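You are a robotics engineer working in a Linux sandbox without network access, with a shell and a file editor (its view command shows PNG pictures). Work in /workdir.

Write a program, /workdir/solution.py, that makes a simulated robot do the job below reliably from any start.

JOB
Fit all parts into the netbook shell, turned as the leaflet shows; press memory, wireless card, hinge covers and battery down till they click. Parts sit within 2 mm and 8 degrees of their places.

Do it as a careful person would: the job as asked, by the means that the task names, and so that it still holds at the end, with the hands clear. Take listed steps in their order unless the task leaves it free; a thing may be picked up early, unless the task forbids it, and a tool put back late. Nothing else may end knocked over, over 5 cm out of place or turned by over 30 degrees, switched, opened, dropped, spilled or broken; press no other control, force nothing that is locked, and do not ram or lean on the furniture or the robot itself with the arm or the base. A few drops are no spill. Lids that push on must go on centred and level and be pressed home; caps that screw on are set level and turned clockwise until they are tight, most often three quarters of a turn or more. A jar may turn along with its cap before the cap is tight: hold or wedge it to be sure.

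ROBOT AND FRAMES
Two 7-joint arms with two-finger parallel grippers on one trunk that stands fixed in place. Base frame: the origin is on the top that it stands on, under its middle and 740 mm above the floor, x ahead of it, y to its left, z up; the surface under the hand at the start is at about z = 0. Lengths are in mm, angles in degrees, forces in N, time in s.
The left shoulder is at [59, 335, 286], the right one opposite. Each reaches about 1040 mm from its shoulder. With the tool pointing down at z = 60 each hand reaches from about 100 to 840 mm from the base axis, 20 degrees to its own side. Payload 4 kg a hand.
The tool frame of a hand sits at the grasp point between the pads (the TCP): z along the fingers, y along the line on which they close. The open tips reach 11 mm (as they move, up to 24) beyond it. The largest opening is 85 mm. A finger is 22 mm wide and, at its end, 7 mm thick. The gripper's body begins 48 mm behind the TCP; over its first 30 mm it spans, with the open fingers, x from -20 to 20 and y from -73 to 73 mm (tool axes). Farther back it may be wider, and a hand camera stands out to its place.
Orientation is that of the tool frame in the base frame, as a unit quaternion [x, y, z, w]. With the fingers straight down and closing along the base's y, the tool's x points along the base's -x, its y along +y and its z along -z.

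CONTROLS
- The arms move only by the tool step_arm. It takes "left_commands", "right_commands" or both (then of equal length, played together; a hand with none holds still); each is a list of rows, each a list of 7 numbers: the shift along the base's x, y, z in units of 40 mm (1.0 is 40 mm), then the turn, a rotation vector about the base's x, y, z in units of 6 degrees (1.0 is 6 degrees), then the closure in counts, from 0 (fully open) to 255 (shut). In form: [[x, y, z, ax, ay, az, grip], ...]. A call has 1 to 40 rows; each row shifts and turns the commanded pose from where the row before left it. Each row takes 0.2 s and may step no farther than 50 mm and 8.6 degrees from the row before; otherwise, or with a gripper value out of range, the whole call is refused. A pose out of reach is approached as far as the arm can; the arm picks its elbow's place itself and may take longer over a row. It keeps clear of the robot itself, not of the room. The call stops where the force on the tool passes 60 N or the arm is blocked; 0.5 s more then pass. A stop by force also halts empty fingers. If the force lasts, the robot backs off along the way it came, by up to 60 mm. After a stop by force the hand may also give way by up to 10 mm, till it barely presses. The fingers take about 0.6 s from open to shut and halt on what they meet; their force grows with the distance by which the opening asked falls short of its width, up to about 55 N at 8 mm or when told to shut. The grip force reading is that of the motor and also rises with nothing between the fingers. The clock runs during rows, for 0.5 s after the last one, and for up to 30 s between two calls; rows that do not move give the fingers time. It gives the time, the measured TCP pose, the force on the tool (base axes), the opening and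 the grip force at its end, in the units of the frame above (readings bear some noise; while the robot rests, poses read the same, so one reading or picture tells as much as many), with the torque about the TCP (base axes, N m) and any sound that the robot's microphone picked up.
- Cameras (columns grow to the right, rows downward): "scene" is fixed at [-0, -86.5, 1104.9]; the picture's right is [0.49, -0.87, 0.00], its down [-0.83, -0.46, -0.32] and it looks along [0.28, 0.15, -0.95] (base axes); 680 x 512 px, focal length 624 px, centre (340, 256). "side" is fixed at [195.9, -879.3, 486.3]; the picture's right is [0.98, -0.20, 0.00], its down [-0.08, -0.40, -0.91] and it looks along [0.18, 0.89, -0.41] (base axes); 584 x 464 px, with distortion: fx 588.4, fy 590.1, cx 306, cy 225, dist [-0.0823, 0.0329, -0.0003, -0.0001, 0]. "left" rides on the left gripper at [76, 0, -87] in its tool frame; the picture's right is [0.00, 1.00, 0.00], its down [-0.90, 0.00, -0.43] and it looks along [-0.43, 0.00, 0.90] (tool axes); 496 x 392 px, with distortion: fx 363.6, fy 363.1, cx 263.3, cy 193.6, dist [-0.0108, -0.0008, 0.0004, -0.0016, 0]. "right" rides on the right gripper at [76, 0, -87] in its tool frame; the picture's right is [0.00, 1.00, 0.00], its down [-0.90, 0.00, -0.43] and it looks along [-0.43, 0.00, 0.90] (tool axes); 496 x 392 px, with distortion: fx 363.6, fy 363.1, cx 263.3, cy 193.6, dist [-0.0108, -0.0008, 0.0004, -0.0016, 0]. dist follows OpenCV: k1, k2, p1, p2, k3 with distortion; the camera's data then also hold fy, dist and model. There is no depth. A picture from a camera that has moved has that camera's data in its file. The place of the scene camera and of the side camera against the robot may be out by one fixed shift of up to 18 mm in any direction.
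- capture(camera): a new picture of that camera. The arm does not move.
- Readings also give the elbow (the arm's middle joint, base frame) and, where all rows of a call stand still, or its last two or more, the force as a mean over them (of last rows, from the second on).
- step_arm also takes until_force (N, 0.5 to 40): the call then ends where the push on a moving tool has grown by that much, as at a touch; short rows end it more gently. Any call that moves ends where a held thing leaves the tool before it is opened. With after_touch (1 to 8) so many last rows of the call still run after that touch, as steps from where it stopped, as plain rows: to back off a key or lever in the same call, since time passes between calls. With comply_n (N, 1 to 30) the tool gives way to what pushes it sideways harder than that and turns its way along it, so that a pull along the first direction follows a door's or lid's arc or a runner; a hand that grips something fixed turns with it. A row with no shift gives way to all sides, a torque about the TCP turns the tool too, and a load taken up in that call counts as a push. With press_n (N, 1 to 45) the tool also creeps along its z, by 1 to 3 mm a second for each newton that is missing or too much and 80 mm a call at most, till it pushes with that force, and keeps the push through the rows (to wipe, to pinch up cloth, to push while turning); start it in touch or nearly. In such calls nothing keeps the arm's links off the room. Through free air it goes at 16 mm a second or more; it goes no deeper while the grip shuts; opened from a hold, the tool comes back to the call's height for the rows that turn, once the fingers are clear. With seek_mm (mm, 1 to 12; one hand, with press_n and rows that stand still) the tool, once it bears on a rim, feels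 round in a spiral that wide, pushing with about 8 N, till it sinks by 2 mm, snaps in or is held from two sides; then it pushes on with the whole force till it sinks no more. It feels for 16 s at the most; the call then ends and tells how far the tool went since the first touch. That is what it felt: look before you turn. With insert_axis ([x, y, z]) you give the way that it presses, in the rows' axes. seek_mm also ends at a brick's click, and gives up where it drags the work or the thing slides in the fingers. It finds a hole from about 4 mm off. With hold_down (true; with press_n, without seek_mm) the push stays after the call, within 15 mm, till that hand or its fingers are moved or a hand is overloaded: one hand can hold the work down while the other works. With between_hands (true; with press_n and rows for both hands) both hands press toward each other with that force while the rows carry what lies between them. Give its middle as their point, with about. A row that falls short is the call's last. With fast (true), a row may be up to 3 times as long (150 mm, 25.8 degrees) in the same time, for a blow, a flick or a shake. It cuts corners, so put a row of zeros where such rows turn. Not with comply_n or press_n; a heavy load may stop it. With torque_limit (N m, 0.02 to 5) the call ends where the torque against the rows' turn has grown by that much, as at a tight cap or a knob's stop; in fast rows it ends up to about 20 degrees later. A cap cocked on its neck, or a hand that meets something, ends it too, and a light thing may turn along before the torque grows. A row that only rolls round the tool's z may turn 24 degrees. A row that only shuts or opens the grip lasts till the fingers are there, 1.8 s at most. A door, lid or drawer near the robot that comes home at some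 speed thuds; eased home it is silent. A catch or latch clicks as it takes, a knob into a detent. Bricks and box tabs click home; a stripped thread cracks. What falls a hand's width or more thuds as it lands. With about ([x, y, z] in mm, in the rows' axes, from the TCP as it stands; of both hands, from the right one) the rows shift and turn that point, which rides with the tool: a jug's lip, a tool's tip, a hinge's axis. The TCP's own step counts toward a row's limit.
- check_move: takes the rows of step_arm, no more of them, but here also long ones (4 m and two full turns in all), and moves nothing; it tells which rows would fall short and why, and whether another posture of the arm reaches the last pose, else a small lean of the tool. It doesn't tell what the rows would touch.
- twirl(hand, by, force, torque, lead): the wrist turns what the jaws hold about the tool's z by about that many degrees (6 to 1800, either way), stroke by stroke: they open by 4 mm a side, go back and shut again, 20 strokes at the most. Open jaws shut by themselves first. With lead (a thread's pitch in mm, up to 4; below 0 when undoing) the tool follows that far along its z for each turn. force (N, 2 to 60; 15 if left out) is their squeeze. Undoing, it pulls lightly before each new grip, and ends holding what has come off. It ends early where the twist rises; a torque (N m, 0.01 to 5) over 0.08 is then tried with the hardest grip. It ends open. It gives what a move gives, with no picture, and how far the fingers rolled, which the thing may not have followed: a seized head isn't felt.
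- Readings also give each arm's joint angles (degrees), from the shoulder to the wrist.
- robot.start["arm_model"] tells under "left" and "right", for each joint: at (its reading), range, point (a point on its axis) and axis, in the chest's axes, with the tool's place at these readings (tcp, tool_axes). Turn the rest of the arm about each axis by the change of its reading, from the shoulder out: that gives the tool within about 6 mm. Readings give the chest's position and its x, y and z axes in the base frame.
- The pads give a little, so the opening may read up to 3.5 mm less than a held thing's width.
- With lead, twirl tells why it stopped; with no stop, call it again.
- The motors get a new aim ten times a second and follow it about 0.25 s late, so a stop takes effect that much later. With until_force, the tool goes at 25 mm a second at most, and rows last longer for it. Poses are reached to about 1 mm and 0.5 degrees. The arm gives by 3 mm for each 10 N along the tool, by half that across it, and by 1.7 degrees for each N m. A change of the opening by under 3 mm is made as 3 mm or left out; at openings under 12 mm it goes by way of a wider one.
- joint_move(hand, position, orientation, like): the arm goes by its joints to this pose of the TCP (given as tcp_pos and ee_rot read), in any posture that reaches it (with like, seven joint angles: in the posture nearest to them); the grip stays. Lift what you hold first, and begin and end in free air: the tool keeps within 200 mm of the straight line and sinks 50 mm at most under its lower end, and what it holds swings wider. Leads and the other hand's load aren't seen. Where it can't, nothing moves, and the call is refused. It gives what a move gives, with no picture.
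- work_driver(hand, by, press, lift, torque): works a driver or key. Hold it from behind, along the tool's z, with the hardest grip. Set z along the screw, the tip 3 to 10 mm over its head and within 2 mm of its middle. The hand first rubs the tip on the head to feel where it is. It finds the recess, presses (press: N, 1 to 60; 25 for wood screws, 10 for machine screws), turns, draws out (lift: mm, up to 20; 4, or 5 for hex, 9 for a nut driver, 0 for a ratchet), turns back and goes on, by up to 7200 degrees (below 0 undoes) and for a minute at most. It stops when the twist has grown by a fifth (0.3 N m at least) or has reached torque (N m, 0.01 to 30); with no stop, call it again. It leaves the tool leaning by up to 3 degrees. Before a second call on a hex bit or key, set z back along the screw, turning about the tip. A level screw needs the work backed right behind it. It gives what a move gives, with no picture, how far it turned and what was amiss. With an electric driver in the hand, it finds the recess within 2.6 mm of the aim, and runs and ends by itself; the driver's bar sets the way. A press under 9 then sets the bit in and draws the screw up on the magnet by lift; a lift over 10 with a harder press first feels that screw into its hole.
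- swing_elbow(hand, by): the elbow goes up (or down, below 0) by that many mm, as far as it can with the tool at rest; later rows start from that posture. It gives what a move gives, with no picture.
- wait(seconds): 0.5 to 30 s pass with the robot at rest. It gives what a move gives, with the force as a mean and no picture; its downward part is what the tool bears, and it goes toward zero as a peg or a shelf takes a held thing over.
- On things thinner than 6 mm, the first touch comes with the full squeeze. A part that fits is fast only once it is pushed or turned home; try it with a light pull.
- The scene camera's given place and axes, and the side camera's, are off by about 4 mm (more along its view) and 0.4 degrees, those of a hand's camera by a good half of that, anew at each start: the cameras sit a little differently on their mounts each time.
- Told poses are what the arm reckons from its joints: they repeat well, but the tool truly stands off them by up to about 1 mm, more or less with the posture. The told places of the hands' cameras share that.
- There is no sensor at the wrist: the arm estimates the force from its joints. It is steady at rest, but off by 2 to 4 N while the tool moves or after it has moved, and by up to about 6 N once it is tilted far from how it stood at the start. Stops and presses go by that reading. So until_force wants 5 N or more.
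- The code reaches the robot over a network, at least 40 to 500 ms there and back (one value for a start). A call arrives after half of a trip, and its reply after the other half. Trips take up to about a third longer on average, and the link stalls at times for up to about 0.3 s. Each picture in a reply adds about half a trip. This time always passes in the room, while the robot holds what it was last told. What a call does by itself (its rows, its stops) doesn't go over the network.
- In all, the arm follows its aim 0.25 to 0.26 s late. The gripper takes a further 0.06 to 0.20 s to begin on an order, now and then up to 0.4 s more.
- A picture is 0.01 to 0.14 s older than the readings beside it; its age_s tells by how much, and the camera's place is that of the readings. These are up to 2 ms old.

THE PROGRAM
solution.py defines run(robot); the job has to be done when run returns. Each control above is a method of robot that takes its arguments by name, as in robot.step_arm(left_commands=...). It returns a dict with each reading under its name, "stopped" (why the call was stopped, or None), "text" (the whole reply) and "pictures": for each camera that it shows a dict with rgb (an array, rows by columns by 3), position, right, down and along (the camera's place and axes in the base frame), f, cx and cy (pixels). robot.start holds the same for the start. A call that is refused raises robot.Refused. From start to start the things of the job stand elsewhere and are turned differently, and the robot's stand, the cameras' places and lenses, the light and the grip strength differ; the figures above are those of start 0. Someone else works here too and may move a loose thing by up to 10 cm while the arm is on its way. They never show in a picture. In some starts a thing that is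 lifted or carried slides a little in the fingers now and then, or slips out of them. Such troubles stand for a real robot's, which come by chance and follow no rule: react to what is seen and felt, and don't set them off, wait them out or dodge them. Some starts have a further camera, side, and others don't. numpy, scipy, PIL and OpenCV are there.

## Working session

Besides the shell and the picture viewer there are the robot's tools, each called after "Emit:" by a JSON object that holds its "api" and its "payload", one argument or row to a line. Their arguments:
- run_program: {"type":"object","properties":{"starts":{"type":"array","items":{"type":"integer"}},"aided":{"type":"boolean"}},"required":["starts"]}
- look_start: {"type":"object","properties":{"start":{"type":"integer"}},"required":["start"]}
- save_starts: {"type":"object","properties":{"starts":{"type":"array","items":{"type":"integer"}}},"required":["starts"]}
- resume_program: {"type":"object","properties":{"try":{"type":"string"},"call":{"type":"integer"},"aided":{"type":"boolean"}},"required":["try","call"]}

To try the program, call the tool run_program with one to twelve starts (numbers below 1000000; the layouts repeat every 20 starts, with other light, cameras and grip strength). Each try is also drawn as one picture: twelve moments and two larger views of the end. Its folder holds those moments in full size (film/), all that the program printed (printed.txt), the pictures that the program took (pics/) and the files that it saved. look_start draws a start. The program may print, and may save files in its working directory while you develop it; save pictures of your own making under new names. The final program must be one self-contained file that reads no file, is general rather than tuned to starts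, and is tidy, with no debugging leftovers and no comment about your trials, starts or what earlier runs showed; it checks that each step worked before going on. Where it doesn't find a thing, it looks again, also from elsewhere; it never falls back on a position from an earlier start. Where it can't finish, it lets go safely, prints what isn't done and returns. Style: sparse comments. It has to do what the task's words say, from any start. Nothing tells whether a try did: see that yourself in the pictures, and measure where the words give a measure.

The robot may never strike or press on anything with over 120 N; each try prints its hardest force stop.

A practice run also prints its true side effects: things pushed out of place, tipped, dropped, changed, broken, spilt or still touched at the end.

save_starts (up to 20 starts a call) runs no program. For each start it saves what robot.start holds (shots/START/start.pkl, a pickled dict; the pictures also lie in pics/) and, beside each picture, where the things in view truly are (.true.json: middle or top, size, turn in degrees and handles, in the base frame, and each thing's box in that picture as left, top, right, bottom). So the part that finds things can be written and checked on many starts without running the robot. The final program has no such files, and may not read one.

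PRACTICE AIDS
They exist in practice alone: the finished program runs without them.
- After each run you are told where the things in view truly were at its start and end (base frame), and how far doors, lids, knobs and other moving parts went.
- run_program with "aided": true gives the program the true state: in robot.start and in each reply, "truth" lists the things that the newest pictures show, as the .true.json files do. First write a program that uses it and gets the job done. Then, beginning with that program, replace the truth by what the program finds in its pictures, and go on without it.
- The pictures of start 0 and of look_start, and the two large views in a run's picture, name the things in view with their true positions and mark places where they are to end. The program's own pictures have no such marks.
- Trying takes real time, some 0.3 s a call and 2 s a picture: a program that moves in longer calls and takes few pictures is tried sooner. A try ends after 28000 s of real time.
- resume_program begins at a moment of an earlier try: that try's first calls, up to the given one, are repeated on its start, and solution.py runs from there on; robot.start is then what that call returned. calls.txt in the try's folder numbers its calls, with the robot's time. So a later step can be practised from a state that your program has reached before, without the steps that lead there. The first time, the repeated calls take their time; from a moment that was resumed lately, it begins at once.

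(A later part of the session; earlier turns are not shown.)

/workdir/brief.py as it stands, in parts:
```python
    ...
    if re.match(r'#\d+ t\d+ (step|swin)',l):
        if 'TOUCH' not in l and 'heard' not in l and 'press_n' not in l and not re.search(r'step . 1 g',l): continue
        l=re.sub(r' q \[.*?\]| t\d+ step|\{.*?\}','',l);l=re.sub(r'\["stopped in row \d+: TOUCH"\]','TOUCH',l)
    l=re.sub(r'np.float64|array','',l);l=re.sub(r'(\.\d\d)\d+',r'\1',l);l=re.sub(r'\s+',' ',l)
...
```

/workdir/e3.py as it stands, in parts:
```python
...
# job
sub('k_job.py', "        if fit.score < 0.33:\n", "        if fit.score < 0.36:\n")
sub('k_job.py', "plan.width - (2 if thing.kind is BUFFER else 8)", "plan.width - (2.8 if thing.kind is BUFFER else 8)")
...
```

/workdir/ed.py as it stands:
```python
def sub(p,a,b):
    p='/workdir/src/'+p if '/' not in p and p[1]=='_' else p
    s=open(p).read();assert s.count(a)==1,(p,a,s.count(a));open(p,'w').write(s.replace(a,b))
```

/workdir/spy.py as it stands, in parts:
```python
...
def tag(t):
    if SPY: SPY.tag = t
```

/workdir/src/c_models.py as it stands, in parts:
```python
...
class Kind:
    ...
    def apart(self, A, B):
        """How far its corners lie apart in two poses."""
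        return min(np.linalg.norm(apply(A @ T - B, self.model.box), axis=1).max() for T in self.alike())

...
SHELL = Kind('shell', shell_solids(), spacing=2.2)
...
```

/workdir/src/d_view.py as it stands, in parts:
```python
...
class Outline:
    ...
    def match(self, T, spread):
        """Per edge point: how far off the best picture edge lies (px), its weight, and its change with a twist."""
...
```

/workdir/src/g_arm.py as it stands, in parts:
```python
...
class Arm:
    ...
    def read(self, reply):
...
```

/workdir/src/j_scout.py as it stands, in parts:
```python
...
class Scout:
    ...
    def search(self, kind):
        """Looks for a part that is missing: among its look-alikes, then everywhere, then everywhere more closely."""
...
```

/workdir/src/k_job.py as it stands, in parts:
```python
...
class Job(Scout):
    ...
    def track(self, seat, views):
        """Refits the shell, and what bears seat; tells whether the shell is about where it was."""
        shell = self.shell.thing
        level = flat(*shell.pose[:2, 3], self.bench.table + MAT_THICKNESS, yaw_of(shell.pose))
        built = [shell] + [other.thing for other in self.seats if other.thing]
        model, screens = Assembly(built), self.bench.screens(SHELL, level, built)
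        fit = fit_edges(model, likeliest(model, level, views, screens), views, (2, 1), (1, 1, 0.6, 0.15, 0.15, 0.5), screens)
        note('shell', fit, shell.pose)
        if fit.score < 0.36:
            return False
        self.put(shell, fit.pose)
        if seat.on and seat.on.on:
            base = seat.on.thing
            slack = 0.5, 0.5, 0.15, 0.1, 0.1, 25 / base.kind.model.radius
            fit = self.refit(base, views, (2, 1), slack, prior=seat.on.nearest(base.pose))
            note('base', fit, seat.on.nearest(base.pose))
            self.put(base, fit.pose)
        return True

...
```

View /workdir/v/ih.png

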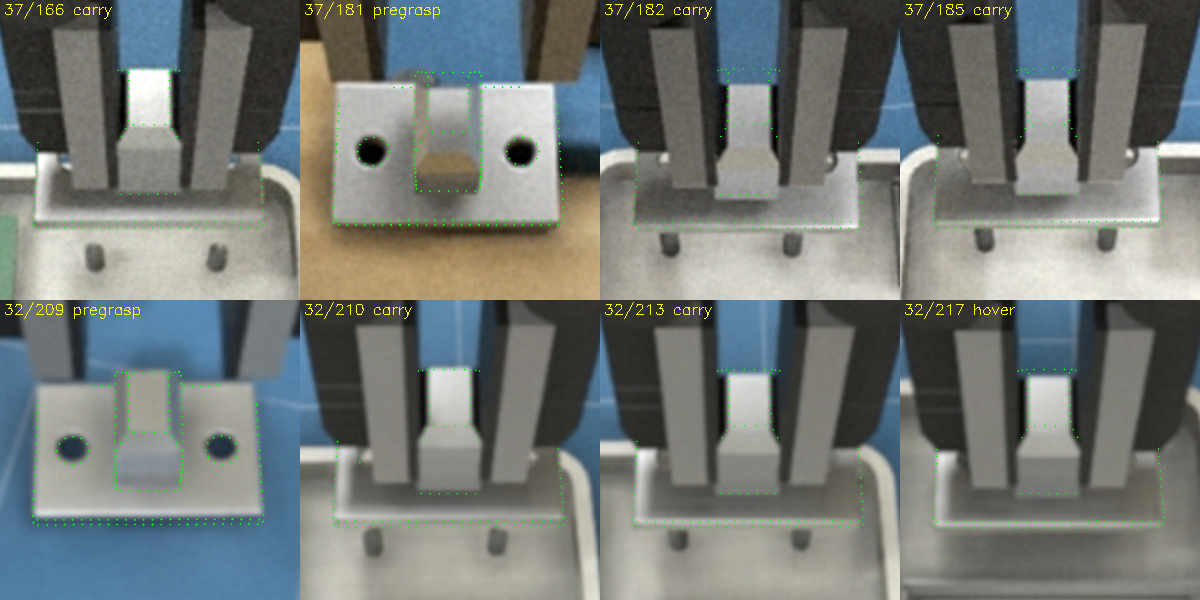

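```bash
cd /workdir && cat > st3.py <<'EOF'
import re,glob,sys,collections,numpy as np
R=collections.defaultdict(list)
for f in sorted(glob.glob('runs/%s_start*/log.txt'%sys.argv[1])):
    st=f.split('start')[1].split('/')[0];tag=''
    for l in open(f):
        m=re.search(r'pic (\d+) (\w+) (.*)',l)
        if m: k,h,tag=m.groups();tag=tag.split()[0]
        m=re.match(r'shell s(\S+) n(\d+) \[(.*)\]',l)
        if m: R[tag].append((float(m[1]),st,h[0],k,round(float(np.hypot(*np.array(m[3].split(),float)[:2])),1)))
for t,v in R.items(): v.sort();print(t,len(v),'med',v[len(v)//2][0],*['%.2f %s%s/%s d%.1f,'%x for x in v[:9]])
EOF
python3 st3.py 016
```

```text
carry 263 med 0.58 0.37 32l/210 d1.0, 0.37 32l/213 d0.9, 0.37 32l/216 d1.1, 0.37 32l/235 d0.7, 0.38 32l/239 d1.1, 0.39 32l/242 d1.2, 0.41 11l/186 d0.7, 0.42 39r/245 d0.4, 0.43 39l/171 d1.5,
hover 655 med 0.56 0.33 32l/217 d0.6, 0.34 32l/211 d0.2, 0.34 32l/214 d0.1, 0.35 32l/240 d0.6, 0.35 39r/345 d0.1, 0.36 32l/237 d0.5, 0.36 32l/245 d0.5, 0.36 39r/348 d0.3, 0.36 39r/353 d0.1,
check 231 med 0.57 0.37 39l/166 d0.9, 0.39 39l/189 d2.1, 0.41 32l/219 d0.7, 0.42 34l/188 d0.3, 0.43 32l/247 d1.1, 0.43 32l/269 d0.7, 0.43 36r/155 d0.3, 0.43 36r/166 d0.5, 0.44 39l/202 d1.0,
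press 64 med 0.47 0.32 39r/358 d0.6, 0.32 39r/360 d0.6, 0.35 39l/361 d1.8, 0.35 39r/359 d0.9, 0.35 39r/384 d0.5, 0.37 39l/362 d1.2, 0.37 39r/357 d2.9, 0.38 11l/215 d1.0, 0.38 36r/210 d0.5,
review 13 med 0.54 0.47 39r/389 d0.2, 0.49 36r/215 d0.6, 0.50 32l/290 d0.7, 0.51 39l/367 d1.6, 0.52 11l/219 d0.2, 0.52 34l/220 d1.0, 0.54 37l/229 d0.2, 0.55 13l/228 d0.2, 0.56 29l/226 d0.2,
inspect 1 med 0.61 0.61 29r/74 d0.2,
shell 10 med 0.58 0.55 39r/346 d0.0, 0.55 39r/346 d1.9, 0.57 32l/238 d0.1, 0.57 32l/241 d1.3, 0.58 32l/212 d0.0, 0.58 32l/212 d1.1, 0.58 32l/215 d0.1, 0.58 32l/215 d1.2, 0.58 32l/238 d1.2,
```

```bash
cd /workdir && python3 - <<'EOF'
from ed import sub
sub('k_job.py', "        if fit.score < 0.36:\n", "        if fit.score < (0.28 if SHELL.apart(fit.pose, level) < 2 else 0.36):\n")
import re,glob
for f in sorted(glob.glob('runs/01[456]_start*/log.txt')):
    L=open(f).read().split('\n')
    for i,l in enumerate(L):
        if l=='SLIPPED':
            print('##',f[5:17],[x for x in L[:i] if x.startswith('====')][-1])
            g=[x for x in L[:i] if re.search(r'step . 1 g',x)][-1];print('   grip',re.search(r'\[.*?\]',g)[0],'calls since',int(L[i-1].split()[0][1:])-int(g.split()[0][1:]))
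            print('   ',re.sub(r' q \[.*?\]','',L[i-1])[:200])
            for x in L[i:i+90]:
                if x.startswith('===='): break
                if x.startswith(('study','  seen','SEARCH')): print('   ',re.sub(r'\s+',' ',x)[:110])
EOF
```

```text
## 014_start0/l ==== FILL speaker
   grip [202.4, 187.7, 40.5] calls since 1
      #133 t273 step r 6 g220 [202.5, 187.4, 76.2] F [2.5, -0.4, -0.4] w 11.2 0.1  ['stopped in row 6 (right hand): the held thing left the tool; the commanded pose is now the measured one']
    study speaker 3 ('speaker', array([203.07, 187.97, 15.58]), 0, 'c0.71 e0.73 q1.44')
## 014_start0/l ==== FILL hinge
   grip [484.4, 5.8, 38.2] calls since 3
      #776 t1237 step l 39 g250 [279.0, -162.2, 76.2] F [1.9, 0.8, 2.9] w 1.9 0.1  ['stopped in row 32 (left hand): the held thing left the tool; the commanded pose is now the measured one']
    study hinge 3 ('hinge', array([ 298.83, -179.52, 17.37]), 0, 'c0.81 e0.63 q1.43')
## 014_start0/l ==== FILL hinge cover
   grip [148.9, -293.3, 32.7] calls since 3
      #927 t1497 step l 32 g223 [361.6, -158.8, 75.1] F [-0.6, -0.8, -0.3] w 10.2 0.1  ['stopped in row 25 (left hand): the held thing left the tool; the commanded pose is now the measured one']
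    study hinge cover 3 ('hinge cover', array([ 369.66, -194.78, 17.36]), 0, 'c0.59 e0.22 q0.74')
     seen hinge cover [ 369.88 -195.12 17.55] c0.56 e0.68 s0.00 q1.15 3
    study hinge cover 3 ('hinge cover', array([ 369.64, -195.1 , 18.08]), 90, 'c0.67 e0.55 q1.16')
    study hinge cover 3 ('hinge cover', array([ 417.24, -206.46, 16.94]), 0, 'c0.74 e0.57 q1.31')
## 014_start2/l ==== FILL hinge
   grip [265.8, -271.6, 41.2] calls since 3
      #1323 t2021 step l 7 g250 [373.4, -169.2, 76.8] F [2.8, -0.1, 0.9] w 1.2 0.0  ['stops so far: 2, the hardest at 69 N', 'stopped in row 4 (left hand): the held thing left the tool; the commanded pose
    study hinge 3 ('hinge', array([ 374.44, -165.28, 17.2 ]), 6, 'c-0.97 e0.06 q-0.95')
     seen hinge [ 320.34 -227.61 17.91] c0.84 e0.67 s0.00 q1.51 3
    study hinge 3 ('hinge', array([ 320.03, -228.29, 17.83]), 0, 'c0.80 e0.61 q1.41')
    study hinge 3 ('hinge', array([ 410.23, -121.62, 20.98]), 1, 'c0.03 e0.57 q0.46')
## 014_start2/l ==== FILL hinge
   grip [320.0, -227.9, 41.5] calls since 7
      #1376 t2113 step l 7 g250 [411.6, -120.2, 53.9] F [0.9, 0.0, 4.9] w 0.0 0.1 {'until_force': 9} ['stops so far: 2, the hardest at 69 N', "stopped in row 7 (left hand): the force on the tool changed b
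    study hinge 3 ('hinge', array([ 410.23, -121.62, 20.98]), 1, 'c0.03 e0.57 q0.46')
## 014_start2/l ==== FILL hinge cover
   grip [128.6, -179.8, 32.9] calls since 1
      #1410 t2164 step l 7 g223 [128.7, -179.6, 76.6] F [0.1, -0.7, 1.3] w 10.4 0.0  ['stops so far: 2, the hardest at 69 N', 'stopped in row 7 (left hand): the held thing left the tool; the commanded pos
    study hinge cover 3 ('hinge cover', array([ 129.48, -179.77, 8.19]), 0, 'c-0.98 e0.00 q-0.98')
     seen hinge cover [104.93 -97.79 7.72] c0.57 e0.73 s0.00 q1.25 3
    study hinge cover 3 ('hinge cover', array([104.43, -98.06, 8.05]), 90, 'c0.66 e0.56 q1.17')
    study hinge cover 3 ('hinge cover', array([447.79, 167.49, 16.17]), 90, 'c0.75 e0.51 q1.21')
## 014_start2/l ==== FILL drive buffer
   grip [440.3, -361.8, 33.7] calls since 3
      #1756 t2707 step r 11 g247 [299.9, -37.0, 76.5] F [1.2, -0.4, -1.2] w 2.0 0.1  ['stops so far: 2, the hardest at 69 N', 'stopped in row 9 (right hand): the held thing left the tool; the commanded po
    study drive buffer 3 ('drive buffer', array([299.92, -41.47, 28.31]), 5, 'c-0.86 e0.21 q-0.84')
     seen drive buffer [357.22 -97.61 16.95] c0.74 e0.74 s0.01 q1.46 3
    study drive buffer 3 ('drive buffer', array([356.89, -97.71, 17.08]), 0, 'c0.84 e0.86 q1.69')
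## 015_start13/ ==== FILL drive buffer
   grip [262.3, -29.7, 36.3] calls since 1
      #757 t1298 step r 6 g229 [263.0, -30.3, 72.7] F [0.4, -1.3, -1.7] w 9.2 0.0  ['stopped in row 6 (right hand): the held thing left the tool; the commanded pose is now the measured one']
    study drive buffer 3 ('drive buffer', array([251.29, -39.35, 12.81]), 90, 'c0.83 e0.66 q1.43')
    study drive buffer 3 ('drive buffer', array([ 268.13, -182.99, 14.17]), 0, 'c0.83 e0.63 q1.45')
## 015_start14/ ==== FILL card reader
   grip [419.1, -242.3, 35.1] calls since 3
      #179 t315 step r 9 g172 [401.7, -135.9, 69.5] F [-0.8, -0.2, -0.2] w 28.4 1.8  ['stopped in row 4 (right hand): the held thing left the tool; the commanded pose is now the measured one']
    study card reader 3 ('card reader', array([ 402.4 , -137.66, 16.94]), 7, 'c-0.94 e0.08 q-0.90')
     seen card reader [ 415.57 -202.86 13.08] c0.55 e0.90 s0.00 q1.45 3
    study card reader 3 ('card reader', array([ 416.01, -202.76, 14. ]), 0, 'c0.74 e0.82 q1.56')
## 015_start14/ ==== FILL flash drive
   grip [479.6, -243.1, 36.4] calls since 3
      #259 t432 step r 22 g163 [338.7, -105.6, 71.6] F [0.6, 0.3, -0.6] w 29.9 0.1  ['stopped in row 21 (right hand): the held thing left the tool; the commanded pose is now the measured one']
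    study flash drive 3 ('flash drive', array([ 345.5 , -108.46, 20. ]), 2, 'c0.24 e0.71 q0.67')
## 016_start13/ ==== FILL hinge cover
   grip [362.0, -373.3, 32.7] calls since 3
      #731 t1009 step r 26 g223 [464.9, 101.6, 77.9] F [-1.5, -0.5, -0.9] w 10.7 0.0  ['stopped in row 24 (right hand): the held thing left the tool; the commanded pose is now the measured one']
    study hinge cover 3 ('hinge cover', array([468.4 , 100.49, 40.59]), 5, 'c-0.57 e0.24 q-0.57')
     seen hinge cover [470.81 54.66 18.12] c0.89 e0.83 s0.01 q1.64 3
    study hinge cover 3 ('hinge cover', array([471.08, 54.78, 18.3 ]), 90, 'c0.91 e0.79 q1.51')
    study hinge cover 3 ('hinge cover', array([268.53, -7.21, 16.47]), 0, 'c0.72 e0.70 q1.42')
## 016_start23/ ==== FILL flash drive
   grip [486.3, -205.1, 36.4] calls since 1
      #290 t464 step r 6 g163 [485.9, -205.3, 72.3] F [-2.9, 0.3, -2.6] w 30.8 0.1  ['stopped in row 6 (right hand): the held thing left the tool; the commanded pose is now the measured one']
    study flash drive 3 ('flash drive', array([ 485.37, -205.57, 12.97]), 0, 'c0.80 e0.76 q1.56')
## 016_start32/ ==== FILL hinge cover
   grip [151.0, -153.8, 32.5] calls since 3
      #1062 t1617 step l 9 g223 [301.3, -148.4, 74.2] F [0.5, -1.0, -0.3] w 10.4 0.0  ['stopped in row 5 (left hand): the held thing left the tool; the commanded pose is now the measured one']
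    study hinge cover 3 ('hinge cover', array([ 299.62, -146.5 , 17.98]), 7, 'c-0.87 e0.08 q-0.92')
     seen hinge cover [ 220.92 -158.54 17.28] c0.55 e0.65 s0.00 q1.20 3
    study hinge cover 3 ('hinge cover', array([ 221.32, -158.48, 17.89]), 0, 'c0.67 e0.57 q1.24')
## 016_start38/ ==== FILL port board
   grip [541.8, -333.4, 34.6] calls since 3
      #260 t388 step r 21 g232 [527.8, -296.8, 78.5] F [-0.8, -1.9, -0.5] w 8.3 0.0  ['stopped in row 3 (right hand): the held thing left the tool; the commanded pose is now the measured one']
    study port board 3 ('port board', array([ 504.28, -323.03, 6.95]), 0, 'c0.07 e0.15 q0.06')
     seen port board [ 503.57 -332.5 14.17] c0.67 e0.58 s0.00 q1.21 3
    study port board 3 ('port board', array([ 503.67, -332.73, 15.52]), 6, 'c0.51 e0.59 q1.05')
```

```bash
cd /workdir && cat mk.sh && wc -l src/*.py spy.py body.py && cat body.py spy.py
```

```text
#!/bin/bash
cd /workdir; cat src/*.py spy.py ${1:-body.py} > solution.py; python3 -m py_compile solution.py
   239 src/a_base.py
    46 src/b_stuff.py
   224 src/c_models.py
   234 src/d_view.py
   143 src/f_bench.py
   418 src/g_arm.py
   220 src/h_plan.py
    94 src/i_find.py
   230 src/i_search.py
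   211 src/j_scout.py
   393 src/k_job.py
    38 spy.py
    10 body.py
  2500 total
import traceback
def run(robot):
    global SPY
    SPY=robot=Spy(robot)
    job=robot.job=Job(robot)
    try: job.work()
    except Exception as error: note(traceback.format_exc());print('EXC',repr(error))
    try: job.withdraw()
    except Exception as error: note(traceback.format_exc());print('EXC',repr(error))
    print(job.undone() or 'done');robot.save()

import pickle, time
class Spy:
    """dev only: logs calls and keeps pictures"""
    def __init__(s, robot):
        s.r = robot; s.start = robot.start; s.Refused = robot.Refused; s.shots = []; s.n = 0; s.tag = ''; s.job = None; s.last = robot.start
        s.log = open('log.txt', 'w'); s.t0 = time.time()
    def note(s, *a):
        with np.printoptions(precision=2, suppress=True, linewidth=250): print(*a, file=s.log, flush=True)
    def save(s): pickle.dump(s.shots, open('shots.pkl', 'wb'))
    def __getattr__(s, name):
        def call(**kw):
            s.n += 1
            try: r = getattr(s.r, name)(**kw)
            except s.Refused as e:
                s.note('  #%d %s REFUSED %s' % (s.n, name, e)); raise
            if name == 'capture':
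                h = kw['camera']; c = dict(r['pictures'][h]); c['rgb'] = None
                if s.job: c.update(things=[(t.kind.name, t.pose, bool(t.seat)) for t in s.job.bench.things], cal={a.side: (a.mount, a.gain) for a in s.job.hands}, hold=[(a.held.kind.name, a.hold) for a in s.job.hands if a.held], table=s.job.bench.table, joints={a.side: a.joints for a in s.job.hands})
                c.update(tag=s.tag, hand=h, n=s.n, truth=r.get('truth'), width=s.last.get(h + '_grip_width'))
                s.shots.append(c); len(s.shots) % 20 or s.save(); s.note('  #%d pic %d %s %s' % (s.n, len(s.shots) - 1, h, s.tag))
            elif name == 'check_move': s.note('  #%d check' % s.n, r['text'].replace('\n', ' | ')[:400])
            else:
                s.last = r; h = kw.get('hand') or ('left' if 'left_commands' in kw else 'right')
                extra = [l for l in r['text'].split('\n') if not l.startswith(('left_', 'right_', 'chest', 't:', 'left joints', 'right joints'))]
                rows = kw.get(h + '_commands', [])
                s.note('  #%d t%.0f %s %s' % (s.n, r['t'], name[:4], h[0]), len(rows), 'g%s' % (rows[-1][6] if rows else ''), r[h + '_tcp_pos'], 'F', r[h + '_force'], 'w', r[h + '_grip_width'], r[h + '_finger_force'],
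                       'q', [round(q) for q in r[h + '_joint angles']], {k: v for k, v in kw.items() if 'commands' not in k} or '', extra or '')
            return r
        return call
SPY = None
def note(*a):
    if SPY is None or a[0] is None: return
    a = list(a)
    if len(a) == 3 and isinstance(a[1], Fit): a = [a[0], 's%.2f n%d' % (a[1].score, a[1].count), twist_between(a[2], a[1].pose)]
    SPY.note(*a)
def tag(t):
    if SPY: SPY.tag = t
```

```bash
cd /workdir && cat src/k_job.py
```

```text
# ---------------------------------------------------------------- the job

class Job(Scout):
    def put(self, thing, pose):
        """Notes a new pose, for thing and for all that is seated on it."""
        change = pose @ inv(thing.pose)
        thing.pose = pose
        for other in self.bench.things:
            if other.seat and other.seat.on.thing is thing:
                self.put(other, change @ other.pose)

    def track(self, seat, views):
        """Refits the shell, and what bears seat; tells whether the shell is about where it was."""
        shell = self.shell.thing
        level = flat(*shell.pose[:2, 3], self.bench.table + MAT_THICKNESS, yaw_of(shell.pose))
        built = [shell] + [other.thing for other in self.seats if other.thing]
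        model, screens = Assembly(built), self.bench.screens(SHELL, level, built)
        fit = fit_edges(model, likeliest(model, level, views, screens), views, (2, 1), (1, 1, 0.6, 0.15, 0.15, 0.5), screens)
        note('shell', fit, shell.pose)
        if fit.score < (0.28 if SHELL.apart(fit.pose, level) < 2 else 0.36):
            return False
        self.put(shell, fit.pose)
        if seat.on and seat.on.on:
            base = seat.on.thing
            slack = 0.5, 0.5, 0.15, 0.1, 0.1, 25 / base.kind.model.radius
            fit = self.refit(base, views, (2, 1), slack, prior=seat.on.nearest(base.pose))
            note('base', fit, seat.on.nearest(base.pose))
            self.put(base, fit.pose)
        return True

    def find_shell_again(self, hand):
        shell = self.shell.thing
        for pose in (shell.pose, shell.pose @ flat(0, -100)):
            tag('shell again')
            view = hand.glance(pose[:3, 3], 420, side=UP)
            if view and not self.track(self.shell, [view]):
                guess = guess_shell(self.bench, [view])
                guess = guess @ flat(0, 0, 0, 180 * (guess[:2, 0] @ pose[:2, 0] < 0))
                self.put(shell, self.refit(shell, [view], (8, 5, 3), (8, 8, 0.6, 0.1, 0.1, 4), guess).pose)
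            if view and self.track(self.shell, [view]):
                return
        raise Stuck('the shell is no longer to be seen')

    def reach_for(self, thing, plan, views):
        """Brings the open fingers over thing, having looked at it with their own camera; tells whether the arm could."""
        hand = self.use(plan.hand)
        tag('own view')
        for _ in range(2 - sum(view.side == hand.side for view in views)):
            views += filter(None, [hand.glance(thing.middle, thing.range, [view for view in views if view.side == hand.side])])
        hand.open_to(plan.width + 2 * plan.spare)
        tool = thing.pose @ plan.grasp
        stops = [backed(tool, 15), tool, raised(tool, 30)]
        return hand.travel(hand.lifted(backed(tool, 30), thing.middle[2] + 22)) and hand.foresees(stops) and hand.can(stops)

    def take(self, thing, plan, views):
        """Grips thing and lifts it; tells whether it is held."""
        hand = plan.hand
        tag('pregrasp')
        view, before = hand.look(), thing.middle
        own = [other for other in views if other.side == hand.side] + [view]
        if min(self.touch_up(thing, pictures) for pictures in (own, [view])) < 0.3 or norm(thing.middle - before) > 4:
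            return False
        tool = thing.pose @ plan.grasp
        near = backed(tool, max(0.0, tip_reach(plan.width) - apply(inv(tool), thing.kind.model.corners)[:, 2].min()) + 3)
        near = max(near, backed(tool, 14), key=lambda T: T[:3, 3] @ tool[:3, 2])
        hand.approach(near, tool[:3, 2])
        for share in (1.0, 0.6):
            if norm((inv(near) @ hand.pose)[:2, 3]) > 0.6:
                hand.home_in(near, share)
        short = hand.feel(tool, tool[:3, 2], 8)
        note('at grasp', twist_between(tool, hand.pose))
        if short < 2:
            hand.jaws(plan.width - (3.3 if thing.kind is BUFFER else 8))
        if hand.squeeze < 3 or not -5 < hand.width - plan.width < 1.5:
            hand.jaws(plan.width + 2 * plan.spare)
            hand.move(backed(hand.goal, 30), step=15)
            return False
        hold, pinch = inv(hand.pose) @ thing.pose, apply(plan.grasp, UP * tip_reach(plan.width))
        squared = turn_onto(hold[:3, :3] @ plan.grasp[:3, 1], [0, 1, 0]) @ hold[:3, :3]
        hand.hold = hand.grasped = frame(squared, apply(hold, pinch) * [1, 0, 1] - squared @ pinch)
        hand.held, hand.part_width, hand.grip_width = thing, plan.width, hand.width
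        if self.bench.gap_under(thing.kind, thing.pose) > 3 or tilt_of(thing.pose) > 3:
            self.bench.uneven[self.bench.cells(thing.cloud())] = True
        hand.move(raised(hand.goal, 6), hand.lifted(raised(hand.goal, 20)), step=12)
        return True

    def in_hand(self, hand):
        """Refits the held thing's pose in the fingers, allowing for a slide if it fits badly; returns the picture."""
        thing, view = hand.held, hand.look()
        tips = frame(None, UP * tip_reach(hand.part_width))
        usual = view.tool @ hand.grasped

        def fitted(start, slack):
            return self.refit(thing, [view], (4, 2, 1), stiffness_in(hand.grasped, tips[:3, 3], slack), view.tool @ start, usual)

        fit = fitted(hand.hold, (0.8, 0.3, 0.4, 0.4, thing.kind.model.radius / 30, 0.7))
        slid = max((fitted(nudged(tips, [0, 0, z, 0, pitch, 0]) @ inv(tips) @ hand.grasped, (1, 0.3, 5, 0.4, 8, 0.7))
                    for z, pitch in ((0, 0), (3.5, 0), (7, 0), (-3.5, 0), (2, 15), (2, -15))), key=lambda other: other.score)
        note('in hand', fit, usual)
        note('   free', slid, usual)
        astray = norm((fit.pose - usual)[:3] @ np.r_[thing.kind.model.middle, 1]) > 1.2
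        needed = -0.02 if astray else min(0.4 * fit.score + 0.05, 1.8 / math.sqrt(fit.count + 1))
        if slid.count > 0.7 * fit.count and slid.score > fit.score + needed:
            note('   slid', slid, usual)
            fit, hand.grasped = slid, inv(view.tool) @ slid.pose
        thing.pose, hand.hold = fit.pose, inv(view.tool) @ fit.pose
        return view

    def let_go(self, hand):
        thing, hand.held = hand.held, None
        thing.pose = hand.pose @ hand.hold
        hand.move(frame(hand.goal[:3, :3], [*hand.goal[:2, 3], max(hand.goal[2, 3], hand.pose[2, 3] - 0.5)]), rest=0)
        hand.jaws(hand.part_width + 2 * RELEASE)
        away = backed(hand.goal, 14)
        hand.move(away, hand.lifted(away), step=12)

    def set_down(self, hand, target):
        """Tells whether it could set the held thing down like this."""
        if not hand.travel(hand.lifted(target @ inv(hand.hold))):
            return False
        tag('set down')
        self.in_hand(hand)
        end = target @ inv(hand.hold)
        hand.approach(raised(end, 6), -UP)
        hand.feel(raised(end, -1.5), -UP, 7)
        self.let_go(hand)
        return True

    def put_aside(self, hand, origin=None):
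        """Sets the held thing down where it came from, or else in a free spot, or else right where it is."""
        bench, thing = self.bench, hand.held
        hand.move(hand.lifted(hand.goal), step=12)
        if origin is not None and norm((origin - self.shell.thing.pose)[:2, 3]) > 150 and self.set_down(hand, origin):
            return
        spots = free_spots(bench, bench.heights(thing), self.hands, hand, thing, self.shell.thing.middle)
        for (_, spot), yaw in itertools.product(spots, (0, 60, -60)):
            if self.set_down(hand, lying(thing.kind, rz(yaw) @ (hand.goal @ hand.hold)[:3, :3], spot)):
                return
        hand.feel(raised(hand.pose, -CRUISE - 3), -UP, 7)
        self.let_go(hand)

    def align(self, hand, plan, wary):
        """Brings the held part just above its seat, by sight; returns the tool's pose with the part in the seat,
        or None if it is wary and has lost sight of the shell."""
        seat, corners = plan.seat, hand.held.kind.model.corners
        hover = seat.rim + 2
        end = seat.nearest(plan.target) @ inv(hand.hold)
        hand.approach(raised(end, hover), -UP)
        for k in range(7):
            tag('hover')
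            if not self.track(seat, [self.in_hand(hand)]) and wary:
                return None
            place = seat.nearest(plan.target)
            end, off = place @ inv(hand.hold), apply(hand.pose @ hand.hold - raised(place, hover), corners)
            note('off', off.mean(0), np.abs(off).max(0))
            if np.linalg.norm(off[:, :2], axis=1).max() < 0.35 + 0.06 * k:
                break
            hand.home_in(raised(end, hover + np.clip(off[:, 2].mean(), 0, 1.5)), 0.6 if k and norm(off.mean(0)) < 1.2 else 1.0)
        return end

    def insert(self, hand, plan):
        """Lowers the held part into its seat and lets go; tells whether it went in."""
        seat, descents = plan.seat, 0
        allowed = max(plan.drop + 1.6, seat.rim - 6)
        for attempt in range(5):
            if descents == 3 or not hand.travel(hand.lifted(seat.nearest(plan.target) @ inv(hand.hold))):
                break
            tag('carry')
            snaps, wary = hand.snaps, attempt - descents < 2
            end = self.align(hand, plan, wary) if self.track(seat, [self.in_hand(hand)]) or not wary else None
            if end is None:
                hand.move(hand.lifted(hand.goal), step=12)
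                self.find_shell_again(hand)
                continue
            short = hand.feel(raised(end, plan.drop - 1), -UP, 9) + plan.drop - 1
            note('down', short, (hand.pose - end)[:3, 3], hand.force)
            if short > allowed and descents and hand.snaps == snaps:
                hand.seek(9)
                short = hand.pose[2, 3] - end[2, 3]
                note('sought', short, (hand.pose - end)[:3, 3], hand.force)
            seat.clicked = seat.kind in CLICKING and hand.snaps > snaps
            if short < allowed or seat.clicked:
                self.let_go(hand)
                return True
            descents += 1
            hand.move(raised(hand.goal, seat.rim + 6 - short), step=6)
        return False

    def sits(self, seat, views):
        """Whether these pictures show the seat's part in it."""
        thing = seat.thing
        place = seat.nearest(thing.pose)
        fit = self.refit(thing, views, (4, 2, 1), (2, 2, 2, 3, 3, 3), place)
        good = fit.score > 0.33 and seat.takes(fit.pose)
        note(('sits ' if good else 'SITS NOT ') + thing.kind.name, fit, place)
        self.put(thing, place if good else fit.pose)
        return good

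    def check(self, seat):
        """Looks closely at a seated part, and counts it as loose again if it isn't in its place."""
        tag('check ' + seat.kind.name)
        views = []
        for _ in range(2):
            views += self.views_of(seat.thing.middle, seat.thing.range, 2)
            if not self.track(seat, views):
                self.find_shell_again(min(self.hands, key=lambda hand: hand.parked))
                views = []
            elif self.sits(seat, views):
                return
        self.vacate(seat)

    def vacate(self, seat):
        for other in self.seats:
            if other.on is seat and other.thing:
                self.vacate(other)
        seat.thing.seat, seat.thing, seat.clicked = None, None, False

    def plan_for(self, thing, seat, penalties):
        """A plan that takes thing to seat, or else to a free spot; if there is none, low unknown things by it are doubted."""
        bench = self.bench
        near = np.linalg.norm(bench.grid - thing.middle[:2], axis=-1) < thing.kind.model.radius + 40
        for doubted in (False, near & (bench.hull < bench.table + 30)):
            bench.hull = np.where(doubted, bench.table, bench.hull)
            planner = Planner(bench, self.hands, thing, penalties)
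            plan = (thing.kind is seat.kind and planner.straight(seat)) or planner.detour(seat)
            if plan:
                return plan
        return None

    def handle(self, thing, seat, views, penalties):
        """Takes thing to seat, or a step nearer to it; tells whether there was a way to try."""
        for _ in range(8):
            plan = self.plan_for(thing, seat, penalties)
            note('PLAN', thing.kind.name, plan and (plan.hand.side, plan.family, round(plan.cost, 1), plan.width, plan.spare, round(plan.drop, 1), 'seat' if plan.seat else plan.target[:3, 3], plan.grasp[:3, 3], round(lean_of(thing.pose @ plan.grasp)), round(lean_of(plan.target @ plan.grasp))))
            if not plan:
                return False
            if self.reach_for(thing, plan, views):
                self.carry(thing, plan, views, penalties)
                return True
            note('BARRED')
            penalties[plan.hand, plan.family] += 10
            penalties[plan.hand] += 1
        return False

    def carry(self, thing, plan, views, penalties):
        hand, seat, origin = plan.hand, plan.seat, thing.pose
        try:
            if not self.take(thing, plan, views):
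                note('NOT TAKEN')
            elif not (self.insert(hand, plan) if seat else self.set_down(hand, plan.target)):
                note('PUT ASIDE')
                penalties[hand, plan.family] += 3
                thing.refused = bool(seat)
                self.put_aside(hand, origin)
            elif seat:
                seat.thing, thing.seat = thing, seat
                if not seat.clicked:
                    self.check(seat)
        except Slipped:
            note('SLIPPED')
            self.let_go(hand)
            spot = thing.middle
            spot[2] = min(self.bench.heights(thing)[self.bench.cells(spot)], spot[2])
            thing.pose = lying(thing.kind, thing.pose[:3, :3], spot)
        penalties[hand, plan.family] += 1

    def make_room(self, thing, seat):
        """Moves one of the parts that lie close to thing out of the way."""
        def gap(other):
            return KDTree(other.cloud()[:, :2]).query(thing.cloud()[:, :2])[0].min()

        for other in sorted(self.bench.loose(), key=gap):
            if other is not thing and gap(other) < 45:
                views = self.inspect(other)
                if views and self.handle(other, seat, views, collections.Counter()):
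                    return

    def fill(self, seat, anew=False):
        """Gets a part into seat; with anew, one that seems to lie in it already is taken out first."""
        goal, penalties, searches, impasses = seat.poses()[0][:3, 3], collections.Counter(), 0, 0
        note('==== FILL', seat.kind.name)
        for _ in range(10):
            parts = [thing for thing in self.bench.loose() if thing.kind is seat.kind]
            if seat.thing or impasses == 5 or (not parts and searches == 2):
                return
            if not parts:
                searches += 1
                self.search(seat.kind)
                continue
            thing = min(parts, key=lambda part: norm(part.middle - goal))
            views = self.inspect(thing, goal)
            if not views or thing.kind is not seat.kind:
                continue
            if norm(thing.pose[:3, 3] - goal) < 25 and self.track(seat, views) and seat.takes(thing.pose) and not anew:
                seat.thing, thing.seat = thing, seat
                self.put(thing, seat.nearest(thing.pose))
            elif not self.handle(thing, seat, views, penalties):
                impasses += 1
                penalties.clear()
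                if impasses % 2:
                    self.look_round(thing.middle)
                else:
                    self.make_room(thing, seat)
            anew = False

    def press(self, seat, along):
        """Presses a seated part down with shut fingers until it clicks; along is where, as a share of its length."""
        thing, model = seat.thing, seat.kind.model
        note('==== PRESS', seat.kind.name)

        def tool(yaw):
            # The wireless card lies at the edge of the board's supports, so it is pressed a little toward them.
            spot = apply(thing.pose, [along * model.size[0], 0, model.high[2]] - np.array([2, 2, 0]) * (seat.kind is WIRELESS))
            return frame(tool_turn(yaw_of(thing.pose) + yaw), spot + UP * tip_reach(0))

        def effort(option):
            hand, T = option[0], tool(option[1])
            return hand.strain(T) + 2 * hand.parked + abs(hand.posture(T).winding - hand.posture(hand.goal).winding) / 120

        for hand, yaw in sorted(itertools.product(self.hands, (0, 90, 180, 270)), key=effort):
            self.use(hand).open_to(0)
            tag('press')
            if hand.travel(hand.lifted(tool(yaw))) and self.track(seat, [hand.look()]):
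                break
        else:
            return
        snaps = hand.snaps
        hand.approach(raised(tool(yaw), 1), -UP)
        rest = hand.force[2]
        for _ in range(12):
            free = hand.move(raised(hand.goal, -2), rest=2)
            note('press', (hand.pose - tool(yaw))[:3, 3], hand.force)
            seat.clicked = hand.snaps > snaps
            if seat.clicked or not free or abs(hand.force[2] - rest) > 46 or hand.pose[2, 3] < tool(yaw)[2, 3] - 5:
                break
        above = shifted(hand.goal, UP * (hand.pose[2, 3] + 6 - hand.goal[2, 3]))
        hand.move(above, hand.lifted(above), step=12)

    def click(self, seat):
        """Presses a seated part home. One that won't click is seated anew, unless it may have clicked by itself before."""
        for last in (False, True):
            for along in (0, -0.2, 0.2):
                if seat.thing and not seat.clicked:
                    self.press(seat, along)
            if seat.thing and not seat.clicked:
                self.check(seat)
            if seat.thing and sum(hand.snaps for hand in self.hands) > sum(other.clicked for other in self.seats):
                seat.clicked = True
            if seat.clicked or last:
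                return
            if seat.thing:
                self.vacate(seat)
            self.fill(seat, anew=True)

    def review(self):
        """Looks at the whole shell once more, and more closely at each part that seems amiss."""
        tag('review')
        views = self.views_of(self.shell.thing.middle, 270, 4)
        self.track(self.shell, views)
        for seat in self.seats:
            bearing = any(other.on is seat and other.thing for other in self.seats)
            if seat.thing and not (bearing or seat.clicked or self.sits(seat, views)):
                self.check(seat)

    def undone(self):
        return ([f'{seat.kind.name} not fitted' for seat in self.seats if not seat.thing]
                + [f'{seat.kind.name} not clicked' for seat in self.seats
                   if seat.thing and seat.kind in CLICKING and not seat.clicked])

    def work(self):
        self.survey()
        for _ in range(3):
            self.bench.mistaken = []
            for seat in self.seats:
                if not seat.thing and seat.on.thing:
                    self.fill(seat)
            for kind, seat in itertools.product(CLICKING, self.seats):
                if seat.kind is kind and seat.thing and not seat.clicked:
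                    self.click(seat)
            self.review()
            if not self.undone():
                return

    def withdraw(self):
        for hand in sorted(self.hands, key=lambda hand: not hand.held):
            try:
                if hand.held:
                    self.put_aside(hand)
            except Slipped:
                self.let_go(hand)
            hand.park()
```

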